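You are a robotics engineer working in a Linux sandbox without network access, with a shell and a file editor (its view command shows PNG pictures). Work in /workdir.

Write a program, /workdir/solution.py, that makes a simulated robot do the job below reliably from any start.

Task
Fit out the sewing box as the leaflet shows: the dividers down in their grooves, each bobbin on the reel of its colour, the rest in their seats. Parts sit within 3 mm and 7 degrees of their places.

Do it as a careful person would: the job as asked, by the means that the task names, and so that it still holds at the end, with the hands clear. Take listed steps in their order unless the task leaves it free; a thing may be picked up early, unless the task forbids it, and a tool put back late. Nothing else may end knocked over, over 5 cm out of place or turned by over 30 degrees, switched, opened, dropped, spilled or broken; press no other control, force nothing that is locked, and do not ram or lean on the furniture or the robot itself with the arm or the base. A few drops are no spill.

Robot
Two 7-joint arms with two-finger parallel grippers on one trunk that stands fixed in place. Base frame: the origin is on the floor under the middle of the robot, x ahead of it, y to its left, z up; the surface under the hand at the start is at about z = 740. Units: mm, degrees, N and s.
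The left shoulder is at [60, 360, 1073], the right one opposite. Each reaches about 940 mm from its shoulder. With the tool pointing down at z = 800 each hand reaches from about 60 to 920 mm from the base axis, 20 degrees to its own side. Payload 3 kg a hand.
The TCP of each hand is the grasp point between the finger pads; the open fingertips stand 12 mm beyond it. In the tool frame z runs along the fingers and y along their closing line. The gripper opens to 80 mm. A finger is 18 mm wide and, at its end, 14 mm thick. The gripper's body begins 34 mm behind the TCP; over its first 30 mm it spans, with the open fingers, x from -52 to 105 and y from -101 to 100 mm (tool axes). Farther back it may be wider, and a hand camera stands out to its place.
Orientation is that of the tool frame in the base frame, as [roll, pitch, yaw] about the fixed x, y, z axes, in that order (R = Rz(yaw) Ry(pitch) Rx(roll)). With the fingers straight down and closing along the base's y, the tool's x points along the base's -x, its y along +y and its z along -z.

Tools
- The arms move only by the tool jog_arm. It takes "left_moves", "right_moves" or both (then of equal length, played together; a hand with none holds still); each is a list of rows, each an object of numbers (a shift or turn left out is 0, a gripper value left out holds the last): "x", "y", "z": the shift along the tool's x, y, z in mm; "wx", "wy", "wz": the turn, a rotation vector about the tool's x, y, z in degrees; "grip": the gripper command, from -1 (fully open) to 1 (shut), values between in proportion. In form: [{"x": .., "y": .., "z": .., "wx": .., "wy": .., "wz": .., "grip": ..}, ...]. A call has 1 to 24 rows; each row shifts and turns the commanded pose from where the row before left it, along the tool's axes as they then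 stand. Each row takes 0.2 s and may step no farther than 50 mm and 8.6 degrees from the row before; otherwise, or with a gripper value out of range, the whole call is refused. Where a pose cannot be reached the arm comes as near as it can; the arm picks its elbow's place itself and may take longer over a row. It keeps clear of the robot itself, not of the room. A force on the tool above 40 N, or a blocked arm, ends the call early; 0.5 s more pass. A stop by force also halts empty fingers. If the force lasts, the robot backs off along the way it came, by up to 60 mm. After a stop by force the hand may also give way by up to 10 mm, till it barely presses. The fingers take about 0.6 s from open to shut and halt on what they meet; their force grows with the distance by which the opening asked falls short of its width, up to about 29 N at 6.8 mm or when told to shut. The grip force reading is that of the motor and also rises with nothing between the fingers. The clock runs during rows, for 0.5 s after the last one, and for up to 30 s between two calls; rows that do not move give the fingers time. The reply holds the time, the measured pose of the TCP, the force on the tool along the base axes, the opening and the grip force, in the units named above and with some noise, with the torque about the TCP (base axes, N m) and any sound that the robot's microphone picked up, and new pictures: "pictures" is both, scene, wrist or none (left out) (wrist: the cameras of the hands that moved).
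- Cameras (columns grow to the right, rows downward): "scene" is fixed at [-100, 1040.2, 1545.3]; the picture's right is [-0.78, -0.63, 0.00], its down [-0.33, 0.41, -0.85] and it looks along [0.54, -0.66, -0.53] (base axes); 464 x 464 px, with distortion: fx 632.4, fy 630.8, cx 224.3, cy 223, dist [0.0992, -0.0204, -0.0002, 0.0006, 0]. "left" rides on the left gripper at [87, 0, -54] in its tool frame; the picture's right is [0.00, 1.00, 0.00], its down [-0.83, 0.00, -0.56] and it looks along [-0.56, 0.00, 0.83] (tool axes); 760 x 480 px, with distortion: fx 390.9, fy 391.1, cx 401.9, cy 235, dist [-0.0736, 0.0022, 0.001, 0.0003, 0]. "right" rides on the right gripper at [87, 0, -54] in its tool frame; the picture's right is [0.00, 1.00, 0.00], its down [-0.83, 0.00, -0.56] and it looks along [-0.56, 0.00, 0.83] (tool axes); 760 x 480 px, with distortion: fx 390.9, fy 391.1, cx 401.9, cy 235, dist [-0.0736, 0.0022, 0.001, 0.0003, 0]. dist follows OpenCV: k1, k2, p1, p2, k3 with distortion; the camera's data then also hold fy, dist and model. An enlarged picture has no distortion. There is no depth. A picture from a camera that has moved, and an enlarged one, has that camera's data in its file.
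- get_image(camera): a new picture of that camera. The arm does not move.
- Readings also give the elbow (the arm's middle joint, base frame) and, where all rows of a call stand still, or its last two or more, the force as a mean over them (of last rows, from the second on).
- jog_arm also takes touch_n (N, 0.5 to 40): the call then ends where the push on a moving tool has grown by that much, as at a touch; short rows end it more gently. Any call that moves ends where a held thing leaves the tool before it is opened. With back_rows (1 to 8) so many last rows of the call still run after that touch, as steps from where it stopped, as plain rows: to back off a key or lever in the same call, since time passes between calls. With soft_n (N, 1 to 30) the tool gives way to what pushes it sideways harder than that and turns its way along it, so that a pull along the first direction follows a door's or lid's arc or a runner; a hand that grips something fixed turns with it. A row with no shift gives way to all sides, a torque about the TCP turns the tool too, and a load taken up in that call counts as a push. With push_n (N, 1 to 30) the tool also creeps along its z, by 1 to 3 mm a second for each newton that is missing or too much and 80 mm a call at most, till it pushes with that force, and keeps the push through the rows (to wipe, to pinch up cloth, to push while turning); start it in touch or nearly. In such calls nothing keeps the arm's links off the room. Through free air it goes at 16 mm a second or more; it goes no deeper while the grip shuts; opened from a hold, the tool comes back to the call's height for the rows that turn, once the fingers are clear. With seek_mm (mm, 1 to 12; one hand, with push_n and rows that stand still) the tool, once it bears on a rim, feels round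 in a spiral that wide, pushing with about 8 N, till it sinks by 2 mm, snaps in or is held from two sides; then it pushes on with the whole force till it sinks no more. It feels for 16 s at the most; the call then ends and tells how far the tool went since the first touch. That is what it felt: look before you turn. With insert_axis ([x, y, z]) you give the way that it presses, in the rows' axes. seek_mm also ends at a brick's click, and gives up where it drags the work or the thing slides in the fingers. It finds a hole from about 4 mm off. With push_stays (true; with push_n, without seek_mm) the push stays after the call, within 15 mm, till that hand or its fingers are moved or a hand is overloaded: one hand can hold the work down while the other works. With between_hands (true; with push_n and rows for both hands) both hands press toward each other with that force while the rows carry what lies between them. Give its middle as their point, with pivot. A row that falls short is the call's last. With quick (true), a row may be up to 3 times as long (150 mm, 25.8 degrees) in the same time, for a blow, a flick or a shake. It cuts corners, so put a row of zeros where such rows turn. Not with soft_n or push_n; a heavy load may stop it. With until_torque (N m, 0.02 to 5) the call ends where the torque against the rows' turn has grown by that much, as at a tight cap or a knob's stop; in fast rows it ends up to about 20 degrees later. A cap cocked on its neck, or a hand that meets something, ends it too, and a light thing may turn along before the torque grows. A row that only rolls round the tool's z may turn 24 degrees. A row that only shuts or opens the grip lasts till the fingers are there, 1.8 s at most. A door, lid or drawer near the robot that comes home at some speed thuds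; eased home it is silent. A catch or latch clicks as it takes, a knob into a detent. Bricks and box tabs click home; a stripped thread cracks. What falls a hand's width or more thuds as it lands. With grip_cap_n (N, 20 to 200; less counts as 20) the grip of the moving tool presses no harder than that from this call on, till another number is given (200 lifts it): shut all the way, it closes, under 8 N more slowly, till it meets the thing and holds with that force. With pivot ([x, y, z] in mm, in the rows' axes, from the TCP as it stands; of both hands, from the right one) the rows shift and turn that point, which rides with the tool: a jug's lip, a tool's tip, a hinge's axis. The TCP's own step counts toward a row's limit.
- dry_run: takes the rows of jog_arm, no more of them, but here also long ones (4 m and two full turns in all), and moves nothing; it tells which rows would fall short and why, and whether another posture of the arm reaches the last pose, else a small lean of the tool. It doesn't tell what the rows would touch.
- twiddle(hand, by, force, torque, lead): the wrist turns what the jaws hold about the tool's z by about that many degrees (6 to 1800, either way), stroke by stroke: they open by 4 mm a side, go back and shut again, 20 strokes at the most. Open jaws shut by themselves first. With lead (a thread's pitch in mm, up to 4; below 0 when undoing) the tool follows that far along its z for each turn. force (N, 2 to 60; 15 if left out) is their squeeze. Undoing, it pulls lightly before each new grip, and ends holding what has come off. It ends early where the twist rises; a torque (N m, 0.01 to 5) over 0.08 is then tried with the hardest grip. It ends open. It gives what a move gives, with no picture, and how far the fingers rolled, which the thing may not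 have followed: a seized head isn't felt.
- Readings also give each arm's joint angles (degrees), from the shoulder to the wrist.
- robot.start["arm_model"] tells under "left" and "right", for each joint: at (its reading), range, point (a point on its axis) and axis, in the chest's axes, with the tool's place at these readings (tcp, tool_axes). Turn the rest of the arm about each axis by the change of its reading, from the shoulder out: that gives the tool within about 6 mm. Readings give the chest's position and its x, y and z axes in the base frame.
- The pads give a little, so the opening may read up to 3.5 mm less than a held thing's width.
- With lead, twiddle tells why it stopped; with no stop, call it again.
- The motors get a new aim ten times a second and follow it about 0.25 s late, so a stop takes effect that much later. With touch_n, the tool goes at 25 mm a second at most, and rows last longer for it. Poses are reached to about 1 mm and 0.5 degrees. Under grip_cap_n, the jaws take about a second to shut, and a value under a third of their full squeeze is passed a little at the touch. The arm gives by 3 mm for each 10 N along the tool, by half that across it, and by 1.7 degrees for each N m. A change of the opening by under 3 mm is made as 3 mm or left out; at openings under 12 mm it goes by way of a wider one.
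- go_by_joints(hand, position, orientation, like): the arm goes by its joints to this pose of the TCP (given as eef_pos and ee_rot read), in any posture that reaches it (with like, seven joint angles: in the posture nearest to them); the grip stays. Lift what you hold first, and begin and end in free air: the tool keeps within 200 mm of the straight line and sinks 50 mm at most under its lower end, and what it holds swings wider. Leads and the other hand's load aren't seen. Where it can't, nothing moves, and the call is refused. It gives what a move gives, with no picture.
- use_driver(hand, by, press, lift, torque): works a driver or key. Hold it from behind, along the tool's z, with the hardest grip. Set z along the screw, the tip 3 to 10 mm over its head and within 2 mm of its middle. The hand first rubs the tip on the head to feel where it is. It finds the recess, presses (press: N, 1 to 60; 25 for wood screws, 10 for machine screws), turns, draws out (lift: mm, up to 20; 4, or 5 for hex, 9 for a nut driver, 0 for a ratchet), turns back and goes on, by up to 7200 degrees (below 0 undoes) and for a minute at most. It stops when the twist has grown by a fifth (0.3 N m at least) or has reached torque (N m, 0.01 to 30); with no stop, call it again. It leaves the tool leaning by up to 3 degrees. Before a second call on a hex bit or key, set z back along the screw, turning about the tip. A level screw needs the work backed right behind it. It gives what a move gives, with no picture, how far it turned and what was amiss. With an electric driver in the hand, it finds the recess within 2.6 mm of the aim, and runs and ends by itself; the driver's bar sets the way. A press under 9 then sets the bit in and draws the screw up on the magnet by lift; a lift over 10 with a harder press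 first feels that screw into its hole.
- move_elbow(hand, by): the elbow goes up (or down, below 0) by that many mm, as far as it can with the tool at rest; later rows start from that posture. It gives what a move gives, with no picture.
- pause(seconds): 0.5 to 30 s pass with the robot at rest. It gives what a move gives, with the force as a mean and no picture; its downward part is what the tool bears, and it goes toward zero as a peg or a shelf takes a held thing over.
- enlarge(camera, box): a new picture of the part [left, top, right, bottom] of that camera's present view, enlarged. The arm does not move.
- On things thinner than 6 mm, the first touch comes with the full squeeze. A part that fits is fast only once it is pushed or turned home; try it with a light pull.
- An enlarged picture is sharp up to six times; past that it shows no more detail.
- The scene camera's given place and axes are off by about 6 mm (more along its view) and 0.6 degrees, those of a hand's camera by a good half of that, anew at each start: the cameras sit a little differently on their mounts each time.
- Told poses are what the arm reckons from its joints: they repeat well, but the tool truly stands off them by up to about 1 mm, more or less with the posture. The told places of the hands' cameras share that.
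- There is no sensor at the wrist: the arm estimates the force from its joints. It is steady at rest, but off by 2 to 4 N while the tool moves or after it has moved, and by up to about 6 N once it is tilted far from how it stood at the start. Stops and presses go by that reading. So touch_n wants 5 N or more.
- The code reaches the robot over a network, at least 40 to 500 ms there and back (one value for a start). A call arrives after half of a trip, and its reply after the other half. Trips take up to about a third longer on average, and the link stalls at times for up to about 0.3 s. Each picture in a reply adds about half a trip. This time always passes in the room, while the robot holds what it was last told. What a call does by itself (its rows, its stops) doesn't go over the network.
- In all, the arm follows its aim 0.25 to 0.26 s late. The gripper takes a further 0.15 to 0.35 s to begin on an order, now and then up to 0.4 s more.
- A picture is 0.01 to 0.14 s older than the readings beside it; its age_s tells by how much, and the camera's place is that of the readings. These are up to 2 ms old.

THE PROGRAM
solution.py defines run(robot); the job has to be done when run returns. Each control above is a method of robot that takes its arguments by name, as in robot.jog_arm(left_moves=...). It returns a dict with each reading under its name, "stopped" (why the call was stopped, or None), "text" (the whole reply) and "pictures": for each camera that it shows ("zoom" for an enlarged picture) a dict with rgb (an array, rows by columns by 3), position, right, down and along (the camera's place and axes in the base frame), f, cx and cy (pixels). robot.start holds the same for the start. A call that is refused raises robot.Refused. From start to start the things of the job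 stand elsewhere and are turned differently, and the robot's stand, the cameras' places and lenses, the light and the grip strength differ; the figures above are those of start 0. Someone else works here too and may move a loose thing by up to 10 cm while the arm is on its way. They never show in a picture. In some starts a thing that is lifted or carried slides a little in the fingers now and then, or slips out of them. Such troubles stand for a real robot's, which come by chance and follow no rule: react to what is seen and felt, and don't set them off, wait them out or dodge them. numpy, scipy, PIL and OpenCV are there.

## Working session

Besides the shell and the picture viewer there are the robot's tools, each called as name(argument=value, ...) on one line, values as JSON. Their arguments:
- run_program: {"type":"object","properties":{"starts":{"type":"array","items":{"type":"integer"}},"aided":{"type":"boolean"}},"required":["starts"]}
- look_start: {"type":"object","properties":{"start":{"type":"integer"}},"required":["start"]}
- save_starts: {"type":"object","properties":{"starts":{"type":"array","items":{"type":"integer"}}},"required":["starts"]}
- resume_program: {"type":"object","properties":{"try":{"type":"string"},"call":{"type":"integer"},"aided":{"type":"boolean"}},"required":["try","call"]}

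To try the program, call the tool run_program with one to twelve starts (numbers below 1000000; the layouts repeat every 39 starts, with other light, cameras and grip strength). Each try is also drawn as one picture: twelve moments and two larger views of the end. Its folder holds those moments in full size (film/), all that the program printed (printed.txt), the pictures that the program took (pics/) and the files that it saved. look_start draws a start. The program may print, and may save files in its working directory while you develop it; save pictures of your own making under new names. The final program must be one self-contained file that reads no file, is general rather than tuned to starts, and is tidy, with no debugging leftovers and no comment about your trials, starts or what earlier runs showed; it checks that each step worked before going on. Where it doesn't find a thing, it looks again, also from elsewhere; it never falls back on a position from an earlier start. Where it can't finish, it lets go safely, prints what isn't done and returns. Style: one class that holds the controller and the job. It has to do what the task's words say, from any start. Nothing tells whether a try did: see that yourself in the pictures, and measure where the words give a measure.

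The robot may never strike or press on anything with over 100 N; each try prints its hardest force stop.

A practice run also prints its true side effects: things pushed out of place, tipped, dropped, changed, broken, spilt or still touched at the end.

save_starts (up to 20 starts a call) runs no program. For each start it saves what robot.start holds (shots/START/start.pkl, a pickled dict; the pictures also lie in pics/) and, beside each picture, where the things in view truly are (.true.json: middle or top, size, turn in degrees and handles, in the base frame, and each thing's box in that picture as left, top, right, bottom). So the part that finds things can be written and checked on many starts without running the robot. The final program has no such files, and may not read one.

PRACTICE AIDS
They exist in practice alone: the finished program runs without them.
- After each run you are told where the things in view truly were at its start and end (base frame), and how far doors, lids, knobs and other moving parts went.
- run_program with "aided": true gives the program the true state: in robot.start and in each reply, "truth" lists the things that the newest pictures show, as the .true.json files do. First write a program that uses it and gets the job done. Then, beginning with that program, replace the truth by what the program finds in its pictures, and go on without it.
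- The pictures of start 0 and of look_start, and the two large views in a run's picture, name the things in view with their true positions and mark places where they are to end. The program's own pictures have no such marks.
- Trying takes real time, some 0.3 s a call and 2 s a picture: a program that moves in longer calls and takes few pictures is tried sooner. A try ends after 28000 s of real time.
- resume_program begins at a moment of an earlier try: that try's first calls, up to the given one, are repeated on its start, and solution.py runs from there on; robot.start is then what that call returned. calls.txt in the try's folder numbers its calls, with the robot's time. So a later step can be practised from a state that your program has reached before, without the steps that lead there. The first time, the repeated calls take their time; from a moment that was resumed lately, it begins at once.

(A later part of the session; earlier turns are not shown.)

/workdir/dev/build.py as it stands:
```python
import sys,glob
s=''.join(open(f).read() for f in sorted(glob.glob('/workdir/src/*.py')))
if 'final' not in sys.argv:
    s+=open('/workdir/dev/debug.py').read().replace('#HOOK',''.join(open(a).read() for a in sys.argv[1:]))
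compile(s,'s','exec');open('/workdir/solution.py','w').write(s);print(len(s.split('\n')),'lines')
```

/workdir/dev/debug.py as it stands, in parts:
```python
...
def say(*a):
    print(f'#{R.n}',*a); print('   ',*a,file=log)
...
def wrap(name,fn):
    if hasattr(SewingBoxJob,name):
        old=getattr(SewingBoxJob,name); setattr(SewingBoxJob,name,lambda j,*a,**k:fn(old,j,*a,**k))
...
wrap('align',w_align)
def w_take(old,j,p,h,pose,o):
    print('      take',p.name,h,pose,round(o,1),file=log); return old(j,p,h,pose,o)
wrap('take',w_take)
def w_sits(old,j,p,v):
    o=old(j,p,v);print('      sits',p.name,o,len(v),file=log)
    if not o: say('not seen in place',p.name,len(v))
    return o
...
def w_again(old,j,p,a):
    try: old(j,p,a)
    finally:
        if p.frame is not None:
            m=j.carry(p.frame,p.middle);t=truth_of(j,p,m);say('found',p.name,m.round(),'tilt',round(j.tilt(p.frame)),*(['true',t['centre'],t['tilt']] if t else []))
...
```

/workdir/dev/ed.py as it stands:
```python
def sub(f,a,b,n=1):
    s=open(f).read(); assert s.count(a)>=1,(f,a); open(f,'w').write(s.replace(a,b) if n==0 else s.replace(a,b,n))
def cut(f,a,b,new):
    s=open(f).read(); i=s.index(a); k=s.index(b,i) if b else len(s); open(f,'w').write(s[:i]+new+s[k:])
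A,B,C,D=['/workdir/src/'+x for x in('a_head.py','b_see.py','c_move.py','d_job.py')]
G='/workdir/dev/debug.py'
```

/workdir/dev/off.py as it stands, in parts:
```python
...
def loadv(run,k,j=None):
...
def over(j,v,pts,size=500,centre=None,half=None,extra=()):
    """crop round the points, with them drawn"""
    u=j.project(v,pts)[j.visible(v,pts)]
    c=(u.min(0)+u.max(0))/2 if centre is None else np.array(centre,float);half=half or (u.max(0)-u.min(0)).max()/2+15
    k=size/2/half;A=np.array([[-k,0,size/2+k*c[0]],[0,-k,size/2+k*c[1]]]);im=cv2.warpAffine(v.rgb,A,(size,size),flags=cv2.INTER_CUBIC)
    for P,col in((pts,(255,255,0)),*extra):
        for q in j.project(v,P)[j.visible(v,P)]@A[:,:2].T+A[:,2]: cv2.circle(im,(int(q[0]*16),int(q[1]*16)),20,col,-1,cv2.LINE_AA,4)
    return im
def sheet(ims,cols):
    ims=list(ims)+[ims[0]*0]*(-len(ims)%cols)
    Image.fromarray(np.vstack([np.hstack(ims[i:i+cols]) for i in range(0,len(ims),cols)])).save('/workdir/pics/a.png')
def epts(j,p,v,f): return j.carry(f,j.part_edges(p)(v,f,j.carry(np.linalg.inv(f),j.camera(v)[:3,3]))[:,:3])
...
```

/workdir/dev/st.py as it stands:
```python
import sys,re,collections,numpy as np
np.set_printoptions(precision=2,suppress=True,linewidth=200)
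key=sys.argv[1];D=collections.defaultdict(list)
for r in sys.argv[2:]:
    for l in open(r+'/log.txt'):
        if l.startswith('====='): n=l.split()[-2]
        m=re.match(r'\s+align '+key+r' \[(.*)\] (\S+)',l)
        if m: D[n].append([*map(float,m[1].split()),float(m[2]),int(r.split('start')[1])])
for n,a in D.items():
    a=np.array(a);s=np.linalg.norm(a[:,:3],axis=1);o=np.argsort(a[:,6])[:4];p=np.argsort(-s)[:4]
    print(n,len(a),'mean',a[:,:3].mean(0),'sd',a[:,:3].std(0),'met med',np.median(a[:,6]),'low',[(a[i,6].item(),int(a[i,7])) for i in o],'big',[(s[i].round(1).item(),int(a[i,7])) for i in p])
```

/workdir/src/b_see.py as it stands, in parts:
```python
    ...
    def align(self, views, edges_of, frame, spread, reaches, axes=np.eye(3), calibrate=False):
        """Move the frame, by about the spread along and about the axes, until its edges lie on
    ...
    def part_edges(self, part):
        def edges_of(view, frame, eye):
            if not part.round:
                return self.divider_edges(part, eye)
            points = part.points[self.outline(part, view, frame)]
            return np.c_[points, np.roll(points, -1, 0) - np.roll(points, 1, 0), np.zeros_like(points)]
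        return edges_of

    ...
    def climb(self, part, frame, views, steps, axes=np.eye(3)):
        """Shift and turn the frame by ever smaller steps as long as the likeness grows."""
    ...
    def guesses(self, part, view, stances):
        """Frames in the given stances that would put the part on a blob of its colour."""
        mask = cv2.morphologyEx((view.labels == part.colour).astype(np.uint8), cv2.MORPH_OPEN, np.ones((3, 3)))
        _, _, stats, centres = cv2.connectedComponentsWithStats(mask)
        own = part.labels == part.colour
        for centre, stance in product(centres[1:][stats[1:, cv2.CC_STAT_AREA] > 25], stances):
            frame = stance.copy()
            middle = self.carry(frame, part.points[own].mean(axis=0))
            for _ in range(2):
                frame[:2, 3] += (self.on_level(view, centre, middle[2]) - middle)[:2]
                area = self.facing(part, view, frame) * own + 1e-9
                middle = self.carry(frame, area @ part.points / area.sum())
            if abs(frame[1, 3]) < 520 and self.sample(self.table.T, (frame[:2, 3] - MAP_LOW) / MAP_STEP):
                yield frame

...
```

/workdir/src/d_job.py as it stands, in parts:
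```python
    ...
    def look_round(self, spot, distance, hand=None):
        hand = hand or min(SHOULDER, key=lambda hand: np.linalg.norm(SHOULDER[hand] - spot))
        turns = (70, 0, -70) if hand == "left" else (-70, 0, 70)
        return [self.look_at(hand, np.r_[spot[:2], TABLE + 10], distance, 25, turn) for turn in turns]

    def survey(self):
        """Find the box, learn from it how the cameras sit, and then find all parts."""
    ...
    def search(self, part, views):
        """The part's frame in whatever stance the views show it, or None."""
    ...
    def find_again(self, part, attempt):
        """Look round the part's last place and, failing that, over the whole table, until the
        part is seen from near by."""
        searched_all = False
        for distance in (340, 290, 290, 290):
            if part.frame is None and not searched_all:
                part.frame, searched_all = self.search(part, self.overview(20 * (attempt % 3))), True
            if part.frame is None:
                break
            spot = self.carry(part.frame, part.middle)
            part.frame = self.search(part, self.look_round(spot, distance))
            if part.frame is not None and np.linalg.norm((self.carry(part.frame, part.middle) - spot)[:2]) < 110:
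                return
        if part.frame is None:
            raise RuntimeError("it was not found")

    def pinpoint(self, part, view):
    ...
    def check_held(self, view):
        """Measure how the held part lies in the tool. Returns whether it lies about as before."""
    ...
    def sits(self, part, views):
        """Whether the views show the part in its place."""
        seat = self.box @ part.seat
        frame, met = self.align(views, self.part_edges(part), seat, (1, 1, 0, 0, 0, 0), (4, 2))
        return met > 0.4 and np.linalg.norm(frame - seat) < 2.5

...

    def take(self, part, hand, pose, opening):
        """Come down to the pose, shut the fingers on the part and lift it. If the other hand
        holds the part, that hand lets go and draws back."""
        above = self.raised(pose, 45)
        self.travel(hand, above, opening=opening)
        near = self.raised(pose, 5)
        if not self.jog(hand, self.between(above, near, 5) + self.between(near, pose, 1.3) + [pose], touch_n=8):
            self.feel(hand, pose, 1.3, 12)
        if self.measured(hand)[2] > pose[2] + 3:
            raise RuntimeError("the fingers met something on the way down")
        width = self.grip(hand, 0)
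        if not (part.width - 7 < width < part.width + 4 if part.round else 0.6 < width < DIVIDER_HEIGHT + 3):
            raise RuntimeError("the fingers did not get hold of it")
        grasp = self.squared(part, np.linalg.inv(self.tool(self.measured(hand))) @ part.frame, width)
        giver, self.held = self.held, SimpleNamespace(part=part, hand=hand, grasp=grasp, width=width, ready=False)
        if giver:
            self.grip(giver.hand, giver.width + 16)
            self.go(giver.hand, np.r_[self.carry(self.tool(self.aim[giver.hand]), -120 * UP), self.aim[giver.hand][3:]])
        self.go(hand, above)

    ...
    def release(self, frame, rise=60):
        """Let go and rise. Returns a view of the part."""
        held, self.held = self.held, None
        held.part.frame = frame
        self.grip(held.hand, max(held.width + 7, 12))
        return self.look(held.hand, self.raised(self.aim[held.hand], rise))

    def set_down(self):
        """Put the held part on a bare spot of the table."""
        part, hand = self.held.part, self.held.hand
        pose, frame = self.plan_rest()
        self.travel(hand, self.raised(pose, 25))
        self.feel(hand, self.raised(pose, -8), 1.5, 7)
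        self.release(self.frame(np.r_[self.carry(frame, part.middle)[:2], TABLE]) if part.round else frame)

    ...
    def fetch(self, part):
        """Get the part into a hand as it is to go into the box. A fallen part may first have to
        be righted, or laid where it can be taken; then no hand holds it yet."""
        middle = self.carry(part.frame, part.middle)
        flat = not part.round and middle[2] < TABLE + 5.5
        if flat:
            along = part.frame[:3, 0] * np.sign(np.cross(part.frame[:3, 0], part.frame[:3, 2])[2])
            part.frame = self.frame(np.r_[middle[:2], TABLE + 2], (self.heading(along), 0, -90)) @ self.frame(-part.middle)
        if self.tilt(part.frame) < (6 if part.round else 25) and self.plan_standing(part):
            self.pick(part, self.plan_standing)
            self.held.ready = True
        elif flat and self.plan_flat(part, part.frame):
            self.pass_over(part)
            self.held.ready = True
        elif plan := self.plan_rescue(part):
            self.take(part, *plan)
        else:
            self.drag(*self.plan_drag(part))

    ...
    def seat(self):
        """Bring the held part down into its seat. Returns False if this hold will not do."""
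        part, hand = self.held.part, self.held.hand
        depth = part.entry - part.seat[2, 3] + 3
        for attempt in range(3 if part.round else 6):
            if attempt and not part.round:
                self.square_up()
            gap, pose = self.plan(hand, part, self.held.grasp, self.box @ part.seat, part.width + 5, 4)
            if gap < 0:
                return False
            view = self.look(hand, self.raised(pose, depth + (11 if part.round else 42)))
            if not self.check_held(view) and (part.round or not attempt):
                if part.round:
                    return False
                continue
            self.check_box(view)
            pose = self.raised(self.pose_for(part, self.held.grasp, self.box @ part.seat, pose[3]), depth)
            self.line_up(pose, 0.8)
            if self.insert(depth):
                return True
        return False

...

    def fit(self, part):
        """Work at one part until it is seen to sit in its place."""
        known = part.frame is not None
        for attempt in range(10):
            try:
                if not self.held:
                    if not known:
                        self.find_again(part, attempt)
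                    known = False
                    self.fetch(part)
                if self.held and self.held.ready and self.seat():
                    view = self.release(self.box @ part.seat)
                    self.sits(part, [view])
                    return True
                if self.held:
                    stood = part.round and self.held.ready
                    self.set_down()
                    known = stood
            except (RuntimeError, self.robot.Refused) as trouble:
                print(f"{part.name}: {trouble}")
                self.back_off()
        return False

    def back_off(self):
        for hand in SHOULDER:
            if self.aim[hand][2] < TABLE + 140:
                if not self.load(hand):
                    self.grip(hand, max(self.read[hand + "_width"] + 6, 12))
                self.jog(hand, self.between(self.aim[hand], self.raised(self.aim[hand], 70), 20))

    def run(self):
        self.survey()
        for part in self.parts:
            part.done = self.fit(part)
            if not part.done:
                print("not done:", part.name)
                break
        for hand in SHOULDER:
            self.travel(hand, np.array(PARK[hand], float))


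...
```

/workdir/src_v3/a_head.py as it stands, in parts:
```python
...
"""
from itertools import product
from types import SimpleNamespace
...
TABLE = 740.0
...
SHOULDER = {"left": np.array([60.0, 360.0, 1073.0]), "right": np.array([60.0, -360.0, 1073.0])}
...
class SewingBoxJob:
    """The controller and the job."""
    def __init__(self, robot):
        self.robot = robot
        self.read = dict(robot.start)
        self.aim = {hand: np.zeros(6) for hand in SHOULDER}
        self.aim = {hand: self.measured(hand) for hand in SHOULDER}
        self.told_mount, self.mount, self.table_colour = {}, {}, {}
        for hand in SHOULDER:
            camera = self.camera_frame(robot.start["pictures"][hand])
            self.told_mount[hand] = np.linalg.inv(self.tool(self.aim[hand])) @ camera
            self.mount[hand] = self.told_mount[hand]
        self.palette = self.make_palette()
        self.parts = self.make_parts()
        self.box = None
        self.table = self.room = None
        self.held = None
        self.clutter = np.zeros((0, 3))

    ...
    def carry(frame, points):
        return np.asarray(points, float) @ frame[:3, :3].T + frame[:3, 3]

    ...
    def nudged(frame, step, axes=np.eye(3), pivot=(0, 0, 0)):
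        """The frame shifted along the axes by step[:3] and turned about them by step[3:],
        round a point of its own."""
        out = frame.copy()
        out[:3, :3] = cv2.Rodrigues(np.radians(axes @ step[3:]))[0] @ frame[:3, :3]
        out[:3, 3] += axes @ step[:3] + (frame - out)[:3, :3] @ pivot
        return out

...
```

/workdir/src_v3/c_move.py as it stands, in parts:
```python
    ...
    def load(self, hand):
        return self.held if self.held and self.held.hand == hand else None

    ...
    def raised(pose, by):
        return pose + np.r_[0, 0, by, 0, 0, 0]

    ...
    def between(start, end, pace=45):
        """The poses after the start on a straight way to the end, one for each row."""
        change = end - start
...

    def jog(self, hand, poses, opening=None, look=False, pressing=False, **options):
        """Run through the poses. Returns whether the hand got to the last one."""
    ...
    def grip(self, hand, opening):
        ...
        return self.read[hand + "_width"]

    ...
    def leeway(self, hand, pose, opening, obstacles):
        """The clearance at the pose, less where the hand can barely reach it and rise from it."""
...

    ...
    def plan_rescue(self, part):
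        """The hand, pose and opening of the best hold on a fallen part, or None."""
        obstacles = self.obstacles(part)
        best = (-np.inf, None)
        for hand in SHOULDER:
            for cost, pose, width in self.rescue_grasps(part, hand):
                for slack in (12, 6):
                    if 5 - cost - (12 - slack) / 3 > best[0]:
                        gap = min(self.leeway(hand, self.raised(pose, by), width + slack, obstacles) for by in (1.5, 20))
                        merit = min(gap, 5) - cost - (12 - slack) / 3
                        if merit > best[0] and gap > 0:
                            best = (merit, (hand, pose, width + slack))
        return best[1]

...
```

```bash
cd /workdir && for r in runs/01[5-9]* runs/024*; do awk -v r=$r '/=====/{n=$2" "$3" "$4} /insert False/{print r,n,$0}' $r/log.txt; done | cut -c1-190; grep -A3 '^#188' runs/024_start2/log.txt | cut -c1-150; python3 dev/st.py check_box runs/016* runs/018* runs/019* runs/024*
```

```text
runs/015_start14 first short divider       insert False from [  -0.38   -0.43   29.07    0.16   -0.16 -179.86] to [   0.03    0.32    1.57    0.16   -0.16 -179.86]
runs/015_start14 first short divider       insert False from [  -0.07    0.06   29.57    0.     -0.16 -179.92] to [  -0.17    0.49    1.87    0.16   -0.16 -179.92]
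runs/016_start11 long divider 19       insert False from [   0.29    0.14   28.73    0.     -0.16 -179.99] to [  -1.23   -0.18   11.03    0.16   -0.16 -179.99]
runs/016_start11 long divider 19       insert False from [   0.49    0.     28.83    0.      0.   -179.97] to [ -0.67  -0.36  12.03  -0.    -0.   179.93]
runs/016_start11 long divider 19       insert False from [  0.64  -0.02  29.02  -0.    -0.   179.99] to [  0.4   -0.06  12.62  -0.16  -0.   179.99]
runs/016_start11 long divider 19       insert False from [  -0.4     0.39   29.01    0.     -0.   -179.95] to [  -0.14   -0.08   13.51    0.     -0.   -179.95]
runs/016_start13 purple reel 106       insert False from [  0.45   0.45  60.28   0.16   0.23 165.01] to [  0.01   0.84   1.58   0.16   0.23 165.01]
runs/016_start7 first short divider       insert False from [-0.53 -0.3  29.25  0.2  -0.    0.  ] to [-0.46  0.1  16.49 -0.4   0.1   0.  ]
runs/016_start7 first short divider       insert False from [ 0.39 -0.13 28.76  0.2  -0.1   0.1 ] to [-0.4   0.6  14.11 -0.    0.1   0.1 ]
runs/016_start7 first short divider       insert False from [-0.02 -0.48 28.77 -0.    0.1  -0.09] to [-0.16 -0.2  13.81 -0.2   0.1  -0.09]
runs/016_start7 first short divider       insert False from [-0.01 -0.44 28.7   0.1  -0.1  -0.12] to [ 0.06 -0.18 14.17 -0.   -0.1  -0.12]
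runs/016_start9 first short divider       insert False from [ -0.29  -0.34  28.31   0.     0.16 179.88] to [  0.1    0.31  13.93   0.    -0.   179.88]
runs/016_start9 first short divider       insert False from [  -0.14   -0.78   28.6    -0.     -0.16 -180.  ] to [   0.04    0.16   15.03   -0.      0.   -180.  ]
runs/016_start9 first short divider       insert False from [  -0.41   -0.1    28.21   -0.     -0.16 -179.94] to [   0.18    0.32   14.11   -0.     -0.16 -179.94]
runs/016_start9 first short divider       insert False from [ -0.18  -0.19  28.62   0.     0.16 179.88] to [  0.12   0.02  13.52   0.     0.16 179.88]
runs/019_start18 long divider 19       insert False from [-0.19  0.48 28.4   0.1   0.1   0.14] to [0.07 0.06 3.4  0.1  0.1  0.14]
runs/024_start2 blue reel 95       insert False from [-0.   -0.46 59.06 -0.25 -0.   64.83] to [-1.08 -0.11  3.76 -0.11  0.07 64.93]
runs/024_start2 blue reel 95       insert False from [ 0.39 -0.64 58.69 -0.13  0.19 65.17] to [-0.79 -0.33 37.39  0.14 -0.01 65.17]
runs/024_start2 blue reel 95       insert False from [-0.47  0.14 58.97 -0.43  0.03 70.06] to [-1.77 -0.45 35.67 -0.43  0.03 70.06]
#188 t576.5 r n16  p[672.6, 60.1, 839.1] r[179.8, -30.2, -70.2] F[-0.2, 0.0, 1.2] T[0.1, -0.29, 0.06] w19.5  
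      true [-0.8  -0.69 -0.76] 0
      align check_held [-0.54 -0.04  0.1  -0.03 -0.04  0.  ] 0.86
      fit True [-0.54 -0.04  0.1  -0.03 -0.04  0.  ]
divider 50 mean [-0.06  0.01  0.  ] sd [0.25 0.34 0.  ] met med 0.845 low [(0.74, 7), (0.76, 10), (0.76, 10), (0.77, 8)] big [(0.8, 10), (0.8, 16), (0.7, 18), (0.7, 16)]
reel 59 mean [-0.02 -0.05  0.  ] sd [0.43 0.44 0.  ] met med 0.74 low [(0.52, 4), (0.53, 10), (0.53, 4), (0.53, 16)] big [(2.0, 2), (1.7, 15), (1.6, 4), (1.3, 2)]
bobbin 55 mean [-0.02 -0.    0.  ] sd [0.37 0.46 0.  ] met med 0.67 low [(0.38, 9), (0.4, 16), (0.41, 17), (0.45, 16)] big [(1.8, 2), (1.3, 2), (1.2, 2), (1.1, 17)]
thimble 11 mean [0.12 0.12 0.  ] sd [0.71 0.58 0.  ] met med 0.72 low [(0.58, 13), (0.6, 8), (0.63, 10), (0.68, 16)] big [(1.6, 15), (1.2, 17), (1.2, 2), (1.1, 4)]
tube 11 mean [-0.06  0.11  0.  ] sd [0.52 0.52 0.  ] met med 0.64 low [(0.48, 4), (0.52, 7), (0.61, 2), (0.61, 16)] big [(1.6, 15), (1.6, 2), (0.6, 13), (0.5, 9)]
pincushion 11 mean [ 0.09 -0.15  0.  ] sd [0.31 0.28 0.  ] met med 0.54 low [(0.36, 13), (0.36, 18), (0.4, 7), (0.47, 4)] big [(0.9, 4), (0.7, 9), (0.4, 10), (0.4, 7)]
measure 9 mean [0.14 0.18 0.  ] sd [0.15 0.38 0.  ] met med 0.68 low [(0.47, 7), (0.49, 9), (0.65, 18), (0.67, 4)] big [(0.8, 7), (0.5, 15), (0.5, 2), (0.5, 9)]
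```

```bash
cd /workdir && sed -n '/^#76 /,/^#84 /p' runs/022_start12/log.txt | cut -c1-170; sed -n '/^#208 /,/^#226 /p' runs/022_start12/log.txt | grep -v find_fallen | cut -c1-150; ls runs/022_start12/v2[01]* runs/022_start12/v08*;
```

```text
#76 t311.5 r n12  p[404.5, 0.2, 872.6] r[179.9, 0.1, -105.3] F[1.1, 1.7, 2.7] T[-0.13, 0.01, -0.02] w60.1  
      align pinpoint [-0.59 -0.23  0.   -0.    0.    0.03] 0.98
      take long divider right [424.45  71.27 753.    74.86   0.     0.  ] 40.0
#77 t314.2 r n9  p[424.5, 71.5, 798.8] r[179.9, 0.1, -105.3] F[3.0, 0.7, 0.8] T[-0.02, 0.17, -0.13] w40.0  
#78 t317.6 r n14 {'touch_n': 8} p[424.5, 71.2, 753.5] r[179.9, 0.1, -105.3] F[2.7, 0.9, 3.3] T[-0.16, 0.26, -0.1] w40.0  
#79 t318.7 r n1  p[424.6, 71.3, 753.5] r[179.9, 0.1, -105.3] F[2.5, 1.5, 3.6] T[-0.31, 0.24, -0.08] w24.7  
#80 t319.7 r n2  p[424.9, 71.1, 798.7] r[179.9, 0.1, -105.3] F[2.3, 1.5, -0.4] T[0.01, 0.28, -0.23] w24.7  
#81 t323.5 r n16  p[574.9, 49.1, 933.8] r[179.9, 0.2, 180.0] F[2.1, 1.7, -0.3] T[-0.13, 0.15, -0.02] w24.7  
#82 t326.5 r n12  p[575.3, 48.8, 933.4] r[90.1, -0.1, -180.0] F[5.0, -1.5, 3.0] T[-0.14, -0.1, 0.85] w24.7  
#83 t331.5 l n20  p[408.0, 59.4, 1062.8] r[179.9, -0.2, -179.9] F[0.1, 0.4, -0.8] T[0.02, 0.1, 0.12] w59.7  
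      align pinpoint [-0.1   4.19  0.   -0.    0.   -1.29] 0.29
      align pinpoint [-2.06  2.88  0.   -0.    0.   -2.19] 0.28
    set_down
#84 t336.4 l n20  p[398.2, 520.5, 1050.4] r[179.9, 0.2, 180.0] F[0.2, -1.2, -0.3] T[0.21, 0.03, 0.02] w59.7  
#208 t780.7 l n24  p[525.0, 350.7, 884.7] r[-179.9, 0.1, 166.6] F[0.8, 0.0, -0.3] T[0.04, 0.07, -0.06] w60.3  
#209 t782.5 l n6  p[529.3, 375.4, 889.3] r[-179.8, 0.0, -177.2] F[-0.1, -0.5, -0.9] T[-0.01, 0.0, 0.05] w60.3  
      align pinpoint [-3.23  1.36  0.    0.    0.    0.85] 0.21
      align pinpoint [-3.23  1.36  0.    0.    0.    0.85] 0.21
#210 t787.1 l n16  p[552.0, 314.7, 994.4] r[179.8, -9.3, -108.3] F[0.1, -0.3, -1.3] T[-0.02, 0.02, -0.03] w80.0  
#211 t790.8 l n15  p[502.9, 371.5, 994.4] r[-179.8, -9.4, -178.3] F[0.7, -1.0, 0.8] T[0.2, 0.09, -0.02] w80.0  
#212 t794.5 l n15  p[539.9, 436.4, 994.7] r[-179.8, -9.5, 112.1] F[-0.3, 0.0, -0.5] T[0.1, -0.23, -0.02] w80.0  
#213 t809.1 l n21  p[524.7, 172.7, 948.9] r[-180.0, -9.3, -127.1] F[0.6, 0.5, -0.4] T[-0.02, 0.11, 0.12] w80.0  
#214 t812.8 l n15  p[504.7, 219.7, 949.1] r[-179.9, -9.1, 162.7] F[1.4, 0.1, 0.7] T[0.08, 0.05, 0.03] w80.0  
#215 t816.5 l n15  p[541.8, 254.3, 949.9] r[-179.9, -9.3, 92.9] F[0.2, 0.2, -0.1] T[0.03, -0.04, 0.04] w80.0  
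#216 t828.0 l n17  p[447.3, 166.7, 1064.2] r[179.9, -14.0, -179.9] F[1.7, 0.5, -0.7] T[0.15, 0.17, 0.07] w80.0  
#217 t831.7 l n15  p[467.9, 466.1, 1063.5] r[179.9, -14.0, -179.9] F[1.3, -0.6, -0.5] T[0.21, 0.01, 0.06] w80.0  
#218 t834.6 l n11  p[632.1, 465.9, 1046.0] r[-180.0, -3.9, -180.0] F[0.0, 0.5, -0.2] T[0.03, -0.03, 0.12] w80.0  
#219 t838.2 l n15  p[632.4, 166.2, 1046.4] r[-180.0, -3.9, -180.0] F[0.1, 0.8, -0.1] T[-0.14, 0.03, -0.01] w80.0  
#220 t842.7 l n19  p[399.7, 520.3, 1049.5] r[179.8, 0.1, -180.0] F[2.4, 0.1, -0.5] T[0.02, 0.16, -0.02] w80.0  
#221 t846.1 r n11  p[443.1, -258.5, 1064.0] r[-179.7, -13.9, 179.9] F[0.9, -0.2, 0.0] T[-0.07, -0.05, -0.01] w79.7  
#222 t849.4 r n13  p[443.8, -18.1, 1063.7] r[-179.7, -13.9, 179.9] F[1.2, -0.3, 0.6] T[-0.01, 0.19, 0.08] w79.7  
#223 t852.5 r n12  p[628.4, -18.3, 1045.2] r[-180.0, -4.3, 180.0] F[1.3, 0.8, 1.1] T[-0.08, 0.15, -0.08] w79.7  
#224 t855.8 r n13  p[628.4, -258.4, 1045.2] r[-179.9, -3.9, -179.9] F[2.3, 1.6, 2.0] T[-0.23, 0.26, 0.0] w79.7  
#225 t870.2 r n17  p[575.0, -444.7, 948.9] r[-180.0, -9.3, 95.6] F[1.7, 0.4, 1.9] T[0.0, 0.2, 0.11] w79.7  
#226 t873.8 r n15  p[532.1, -476.8, 949.0] r[179.9, -9.5, 165.7] F[2.0, 0.5, 1.0] T[-0.07, 0.18, -0.19] w79.7  
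runs/022_start12/v083.pkl
runs/022_start12/v089.pkl
runs/022_start12/v207.pkl
runs/022_start12/v209.pkl
runs/022_start12/v210.pkl
runs/022_start12/v211.pkl
runs/022_start12/v212.pkl
runs/022_start12/v213.pkl
runs/022_start12/v214.pkl
runs/022_start12/v215.pkl
runs/022_start12/v216.pkl
runs/022_start12/v217.pkl
runs/022_start12/v218.pkl
runs/022_start12/v219.pkl
```

```bash
cd /workdir && cat > dev/t17.py <<'E'
from off import *
ims=[]
for a in sys.argv[1:]:
    run,k,n=a.split(':');j,v=loadv(run,int(k));p=[q for q in j.parts if q.name.startswith(n)][0]
    ims.append(over(j,v,epts(j,p,v,p.frame),450))
sheet(ims,3)
E
cd dev; python3 t17.py 022_start12:83:long 022_start12:209:second 022_start12:211:second
```

```text
(no output)
```

View /workdir/pics/a.png

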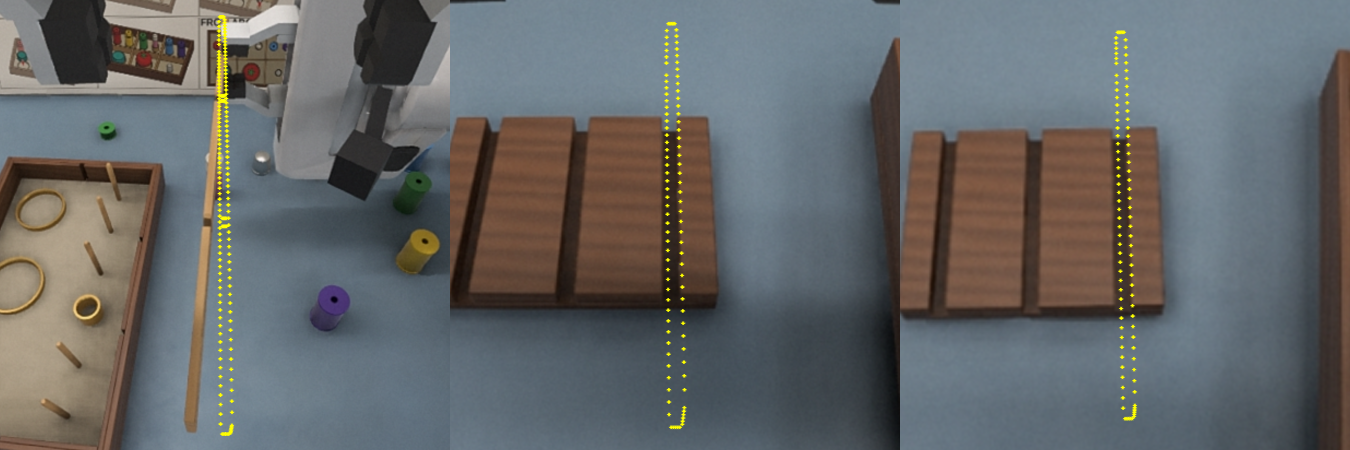

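```bash
cd /workdir && sed -n '/^#131 /,/^#136 /p;/^#199 /,/^#207 /p' runs/022_start12/log.txt | grep -v find_fallen | cut -c1-150; grep 'take first' runs/022_start12/log.txt; cd dev;  python3 t17.py 022_start12:130:second 022_start12:197:second 022_start12:198:second
```

```text
#131 t482.6 l n21  p[507.7, 389.2, 810.6] r[179.9, 0.3, 2.4] F[0.8, 0.2, 0.4] T[-0.02, 0.06, 0.14] w40.0  
#132 t484.9 l n14 {'touch_n': 8} p[508.3, 389.0, 783.1] r[179.8, 0.2, 2.3] F[0.2, -0.1, 1.7] T[-0.1, 0.21, 0.1] w40.0 row 9 (left hand): touch 
#133 t486.6 l n14 {'touch_n': 12} p[508.2, 388.7, 781.9] r[179.3, 0.0, 2.1] F[0.0, -0.1, 2.3] T[-0.16, 0.15, 0.06] w40.0 row 6 (left hand): touch 
#134 t487.8 l n1  p[508.1, 389.3, 781.6] r[179.9, 0.0, 2.6] F[0.5, 0.1, 1.7] T[-0.06, 0.02, 0.04] w46.0  
#135 t489.2 l n4  p[507.5, 388.1, 850.6] r[-179.9, 0.0, 2.6] F[1.0, -0.1, -0.8] T[0.12, 0.06, -0.01] w46.1  
#136 t495.0 l n24  p[526.2, 345.1, 949.4] r[179.2, -6.5, 175.6] F[0.2, 1.1, -1.2] T[-0.07, 0.04, -0.04] w80.0  
#199 t751.6 l n16  p[488.5, 387.8, 810.0] r[179.9, -0.2, -175.6] F[0.9, 0.4, 0.2] T[0.03, 0.06, 0.12] w40.0  
#200 t755.0 l n14 {'touch_n': 8} p[487.6, 388.2, 765.8] r[179.9, -0.2, -175.7] F[0.1, 0.1, 1.2] T[0.18, 0.17, 0.15] w40.0  
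#201 t760.5 l n1  p[487.6, 388.1, 765.9] r[179.9, -0.2, -175.7] F[0.2, -0.3, 1.3] T[0.16, 0.18, 0.13] w28.3  
#202 t761.5 l n2  p[488.5, 387.7, 809.7] r[179.9, -0.3, -175.7] F[0.4, 0.0, -0.8] T[0.22, 0.08, 0.15] w28.3  
    set_down
#203 t767.0 l n24  p[483.2, 90.5, 840.9] r[-179.8, -0.3, 1.8] F[0.3, 1.3, -0.4] T[0.0, 0.11, 0.11] w28.3  
#204 t769.0 l n7  p[483.0, 63.5, 776.7] r[-179.9, -0.1, -14.7] F[0.5, -0.6, 0.2] T[0.19, 0.15, 0.0] w28.3  
#205 t772.4 l n22 {'touch_n': 7} p[482.7, 62.6, 760.0] r[-179.9, -0.1, -14.7] F[-0.1, -0.3, 0.8] T[0.01, 0.07, 0.03] w28.3 row 14 (left hand): touch 
#206 t774.0 l n1  p[482.7, 62.6, 760.0] r[-179.9, -0.1, -14.7] F[-0.1, -0.1, 0.5] T[0.02, 0.08, 0.02] w35.4  
#207 t775.2 l n3  p[483.0, 63.3, 820.0] r[-179.9, -0.1, -14.7] F[0.5, -0.9, -1.4] T[0.22, 0.0, -0.01] w35.4  
      take first short divider left [545.36 411.04 770.     2.32   0.     0.  ] 18.0
      take first short divider left [ 507.91  389.35  765.59 -177.66   -0.19    0.  ] 39.7
      take first short divider left [508.89 389.53 766.52   2.96   0.05   0.  ] 40.0
      take first short divider left [ 508.97  389.41  761.93 -176.95    0.43    0.  ] 38.7
      take first short divider left [509.67 389.15 765.91   3.22   0.21   0.  ] 39.7
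      take first short divider left [509.95 389.3  766.02   3.42   0.1    0.  ] 39.7
      take first short divider left [510.62 389.5  766.65   3.53   0.45   0.  ] 39.6
      take first short divider left [ 511.04  389.5   766.16 -176.19    0.07    0.  ] 39.9
      take first short divider left [ 503.54  389.24  766.05 -175.93   -0.15    0.  ] 39.7
      take first short divider left [487.91 387.81 765.13   4.31   0.13   0.  ] 39.7
```

View /workdir/pics/a.png

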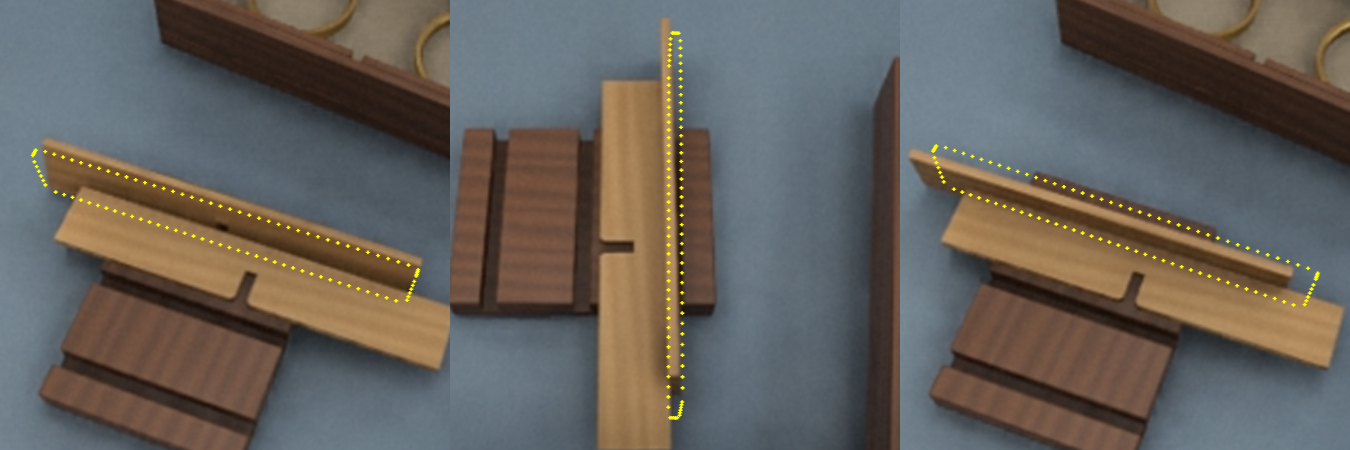

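```bash
cd /workdir && PYTHONPATH=dev python3 - <<'E'
from ed import *
sub(C,'''gap = min(self.leeway(hand, self.raised(pose, by), width + slack, obstacles) for by in (1.5, 20))''',
'''gap = min(self.leeway(hand, self.raised(pose, by), width + more, obstacles)
                                  for by, more in ((1.5, slack), (20, slack), (1.5, -2)))''')
sub(D,'''            for _ in range(2):
                fitted, met = self.align([view], self.part_edges(part), frame, (5, 3, 0, 0, 0, 2), (12, 8, 4, 2), axes)
                if met > 0.6:
                    return fitted
                frame = self.climb(part, frame, [view], (4, 4, 0, 0, 0, 2), axes)[1]
''','''            for aside, turn in product((0, 7, -7), (0, 4, -4)):
                start = self.nudged(frame, np.r_[0, aside, 0, 0, 0, turn], axes)
                fitted, met = self.align([view], self.part_edges(part), start, (5, 3, 0, 0, 0, 2), (12, 8, 4, 2), axes)
                if met > 0.6:
                    return fitted
''')
sub(D,'''    def take(self, part, hand, pose, opening):''','''    def take(self, part, hand, pose, opening, short=3):''')
sub(D,'''        holds the part, that hand lets go and draws back."""''','''        holds the part, that hand lets go and draws back. The way down may end so much short."""''')
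sub(D,'pose[2] + 3:','pose[2] + short:')
sub(D,'self.take(part, *plan)','self.take(part, *plan, short=6)')
sub(D,'''        part is seen from near by."""''','''        part is seen from near by. Returns whether it turns out to sit in its place."""''')
sub(D,'''            part.frame = self.search(part, self.look_round(spot, distance))
            if part.frame is not None and np.linalg.norm((self.carry(part.frame, part.middle) - spot)[:2]) < 110:
                return
        if part.frame is None:
            raise RuntimeError("it was not found")
''','''            views = self.look_round(spot, distance)
            if self.sits(part, views):
                return True
            part.frame = self.search(part, views)
            if part.frame is not None and np.linalg.norm((self.carry(part.frame, part.middle) - spot)[:2]) < 110:
                break
        if part.frame is None:
            raise RuntimeError("it was not found")
        return False
''')
sub(D,'for attempt in range(3 if part.round else 6):\n            if attempt and not part.round:','for attempt in range(1 if part.round else 6):\n            if attempt:')
sub(D,'''            if not self.check_held(view) and (part.round or not attempt):
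                if part.round:
                    return False
                continue
''','''            if not self.check_held(view) and not attempt:
                continue
''')
s=open(D).read();i=s.index('    def fit(self, part):')
open(D,'w').write(s[:i]+'''    def fit(self, part):
        """Work at one part until it is seen to sit in its place. Returns whether it does."""
        known = part.frame is not None
        for attempt in range(16):
            try:
                if not self.held:
                    if not known and self.find_again(part, attempt):
                        return True
                    known = False
                    self.fetch(part)
                if self.held and self.held.ready and self.seat():
                    if self.sits(part, [self.release(self.box @ part.seat)]):
                        return True
                elif self.held:
                    stood = part.round and self.held.ready
                    self.set_down()
                    known = stood
            except self.troubles as trouble:
                print(f"{part.name}: {trouble}")
                self.back_off()
        return False

    def back_off(self):
        """Rise from wherever a hand has been stopped; empty fingers open a little first."""
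        for hand in SHOULDER:
            with suppress(*self.troubles):
                if self.aim[hand][2] < TABLE + 140:
                    if not self.load(hand):
                        self.grip(hand, max(self.read[hand + "_width"] + 6, 12))
                    self.jog(hand, self.between(self.aim[hand], self.raised(self.aim[hand], 70), 20))

    def run(self):
        try:
            self.survey()
            for part in self.parts:
                part.done = self.fit(part)
                if not part.done:
                    break
                part.frame = self.box @ part.seat
            if self.held:
                self.set_down()
            self.look_round(self.box[:3, 3], 340, "left")
        except self.troubles as trouble:
            print(trouble)
            self.back_off()
        missing = [part.name for part in self.parts if not part.done]
        print("Not done: " + ", ".join(missing) if missing else "The box is fitted out.")


def run(robot):
    SewingBoxJob(robot).run()
''')
sub(A,'from itertools import product','from contextlib import suppress\nfrom itertools import product')
sub(A,'''        self.read = dict(robot.start)
''','''        self.troubles = (RuntimeError, robot.Refused)
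        self.read = dict(robot.start)
''')
sub(G,'''    try: old(j,p,a)
    finally:''','''    try: return old(j,p,a)
    finally:''')
sub(G,'''def w_take(old,j,p,h,pose,o):
    print('      take',p.name,h,pose,round(o,1),file=log); return old(j,p,h,pose,o)''','''def w_take(old,j,p,h,pose,o,**k):
    print('      take',p.name,h,pose,round(o,1),file=log); return old(j,p,h,pose,o,**k)''')
sub(G,'''    if not o: say('not seen in place',p.name,len(v))''','''    if o!=(len(v)==1): say('sits',o,p.name,len(v))''')
E
cat > dev/h_views.py <<'E'
def w_fit2(old,j,p):
    o=old(j,p);p.done=o;p.frame=j.box@p.seat
    if p.name.startswith(('long','second','purple','green','thim','needle','pinc')):
        print('ROUND',p.name,R.n,file=log);j.look_round((j.box@p.seat)[:3,3],340)
    return o
wrap('fit',w_fit2)
E
python3 dev/build.py dev/h_views.py
```

```text
1443 lines
```

run_program(starts=[12], aided=true)

```text
start 12: the program ran to its end; ended at 834 s after 267 calls; force stops 2, the hardest at 40 N; side effects: none; picture: runs/025_start12/film.png
truly, at the start (base frame, mm): sewing box middle [492.0, 216.0, 774.0], turned 176.0 degrees; long divider middle [564.0, 448.0, 759.0], turned 2.0 degrees; short divider middle [566.0, 412.0, 759.0], turned 2.0 degrees; short divider middle [567.0, 376.0, 759.0], turned 2.0 degrees; red cotton reel middle [819.0, -112.0, 760.0], turned -143.0 degrees; red bobbin middle [608.0, -318.0, 746.0], turned 120.0 degrees; yellow cotton reel middle [527.0, -131.0, 760.0], turned -175.0 degrees; yellow bobbin middle [887.0, -142.0, 746.0], turned 148.0 degrees; green cotton reel middle [600.0, -145.0, 760.0], turned -109.0 degrees; green bobbin middle [709.0, 198.0, 746.0], turned -100.0 degrees; blue cotton reel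 middle [660.0, -165.0, 760.0], turned -143.0 degrees; blue bobbin middle [718.0, -21.0, 746.0], turned 109.0 degrees; purple cotton reel middle [470.0, -36.0, 760.0], turned 115.0 degrees; purple bobbin middle [654.0, -226.0, 746.0], turned -159.0 degrees; needle tube middle [613.0, 66.0, 772.0], turned 149.0 degrees; round tape measure middle [411.0, -193.0, 750.0], turned -80.0 degrees
truly, at the end (base frame, mm): sewing box middle [492.0, 216.0, 774.0], turned 176.0 degrees; long divider middle [492.0, 216.0, 765.0], turned -4.0 degrees; short divider middle [537.0, 213.0, 765.0], turned -94.0 degrees; short divider middle [447.0, 219.0, 765.0], turned -94.0 degrees; red cotton reel middle [598.0, 168.0, 772.0], turned 42.0 degrees; red bobbin middle [598.0, 169.0, 798.0], turned 166.0 degrees; yellow cotton reel middle [557.0, 171.0, 772.0], turned -143.0 degrees; green cotton reel middle [509.0, 174.0, 772.0], turned -104.0 degrees; green bobbin middle [709.0, 198.0, 746.0], turned -100.0 degrees; blue cotton reel middle [421.0, 180.0, 772.0], turned -152.0 degrees; blue bobbin middle [718.0, -21.0, 746.0], turned 109.0 degrees; purple cotton reel middle [381.0, 183.0, 772.0], turned 136.0 degrees; purple bobbin middle [654.0, -226.0, 746.0], turned -159.0 degrees; needle tube middle [613.0, 66.0, 772.0], turned 149.0 degrees; round tape measure middle [411.0, -193.0, 750.0], turned -80.0 degrees; tomato pincushion middle [659.0, -52.0, 762.0], turned 98.0 degrees
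w bobbin [ 887. -142.  746.] tilt 0 true [887.0, -142.0, 746.0] 0
yellow bobbin: the fingers met something on the way down
#163 found yellow bobbin [ 888. -141.  746.] tilt 0 true [887.0, -142.0, 746.0] 0
yellow bobbin: the right hand did not get through: out of reach
#171 found yellow bobbin [ 887. -142.  746.] tilt 0 true [887.0, -142.0, 746.0] 0
yellow bobbin: the right hand did not get through: out of reach
#179 found yellow bobbin [ 888. -142.  746.] tilt 0 true [887.0, -142.0, 746.0] 0
yellow bobbin: the right hand did not get through: out of reach
#187 found yellow bobbin [ 888. -141.  746.] tilt 0 true [887.0, -142.0, 746.0] 0
yellow bobbin: the right hand did not get through: out of reach
#195 found yellow bobbin [ 888. -142.  746.] tilt 0 true [887.0, -142.0, 746.0] 0
yellow bobbin: the right hand did not get through: out of reach
#203 found yellow bobbin [ 887. -141.  746.] tilt 0 true [887.0, -142.0, 746.0] 0
yellow bobbin: the right hand did not get through: out of reach
#211 found yellow bobbin [ 887. -141.  746.] tilt 0 true [887.0, -142.0, 746.0] 0
yellow bobbin: the right hand did not get through: out of reach
#219 found yellow bobbin [ 888. -141.  746.] tilt 0 true [887.0, -142.0, 746.0] 0
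yellow bobbin: the right hand did not get through: out of reach
#227 found yellow bobbin [ 888. -141.  746.] tilt 0 true [887.0, -142.0, 746.0] 0
#228   ! row 21 (right hand): the force on the tool passed its limit at 40 N (the readings are from after the stop); the commanded pose is now the measured one []
yellow bobbin: the right hand did not get through: stopped in row 21 (right hand): the force on the tool passed its limit at 40 N (the readings are from after the stop); the commanded pose is now the measured one
#234 found yellow bobbin [ 887. -141.  746.] tilt 0 true [887.0, -142.0, 746.0] 0
yellow bobbin: the right hand did not get through: out of reach
#242 found yellow bobbin [ 888. -141.  746.] tilt 0 true [887.0, -142.0, 746.0] 0
yellow bobbin: the right hand did not get through: out of reach
#250 found yellow bobbin [ 887. -141.  746.] tilt 0 true [887.0, -142.0, 746.0] 0
yellow bobbin: the right hand did not get through: out of reach
#258 found yellow bobbin [ 887. -142.  746.] tilt 0 true [887.0, -142.0, 746.0] 0
yellow bobbin: the right hand did not get through: out of reach
#262 yellow bobbin False 413 s
Not done: yellow bobbin, green bobbin, blue bobbin, purple bobbin, thimble, needle tube, pincushion, tape measure
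#267 end 834.3 cpu 37
```

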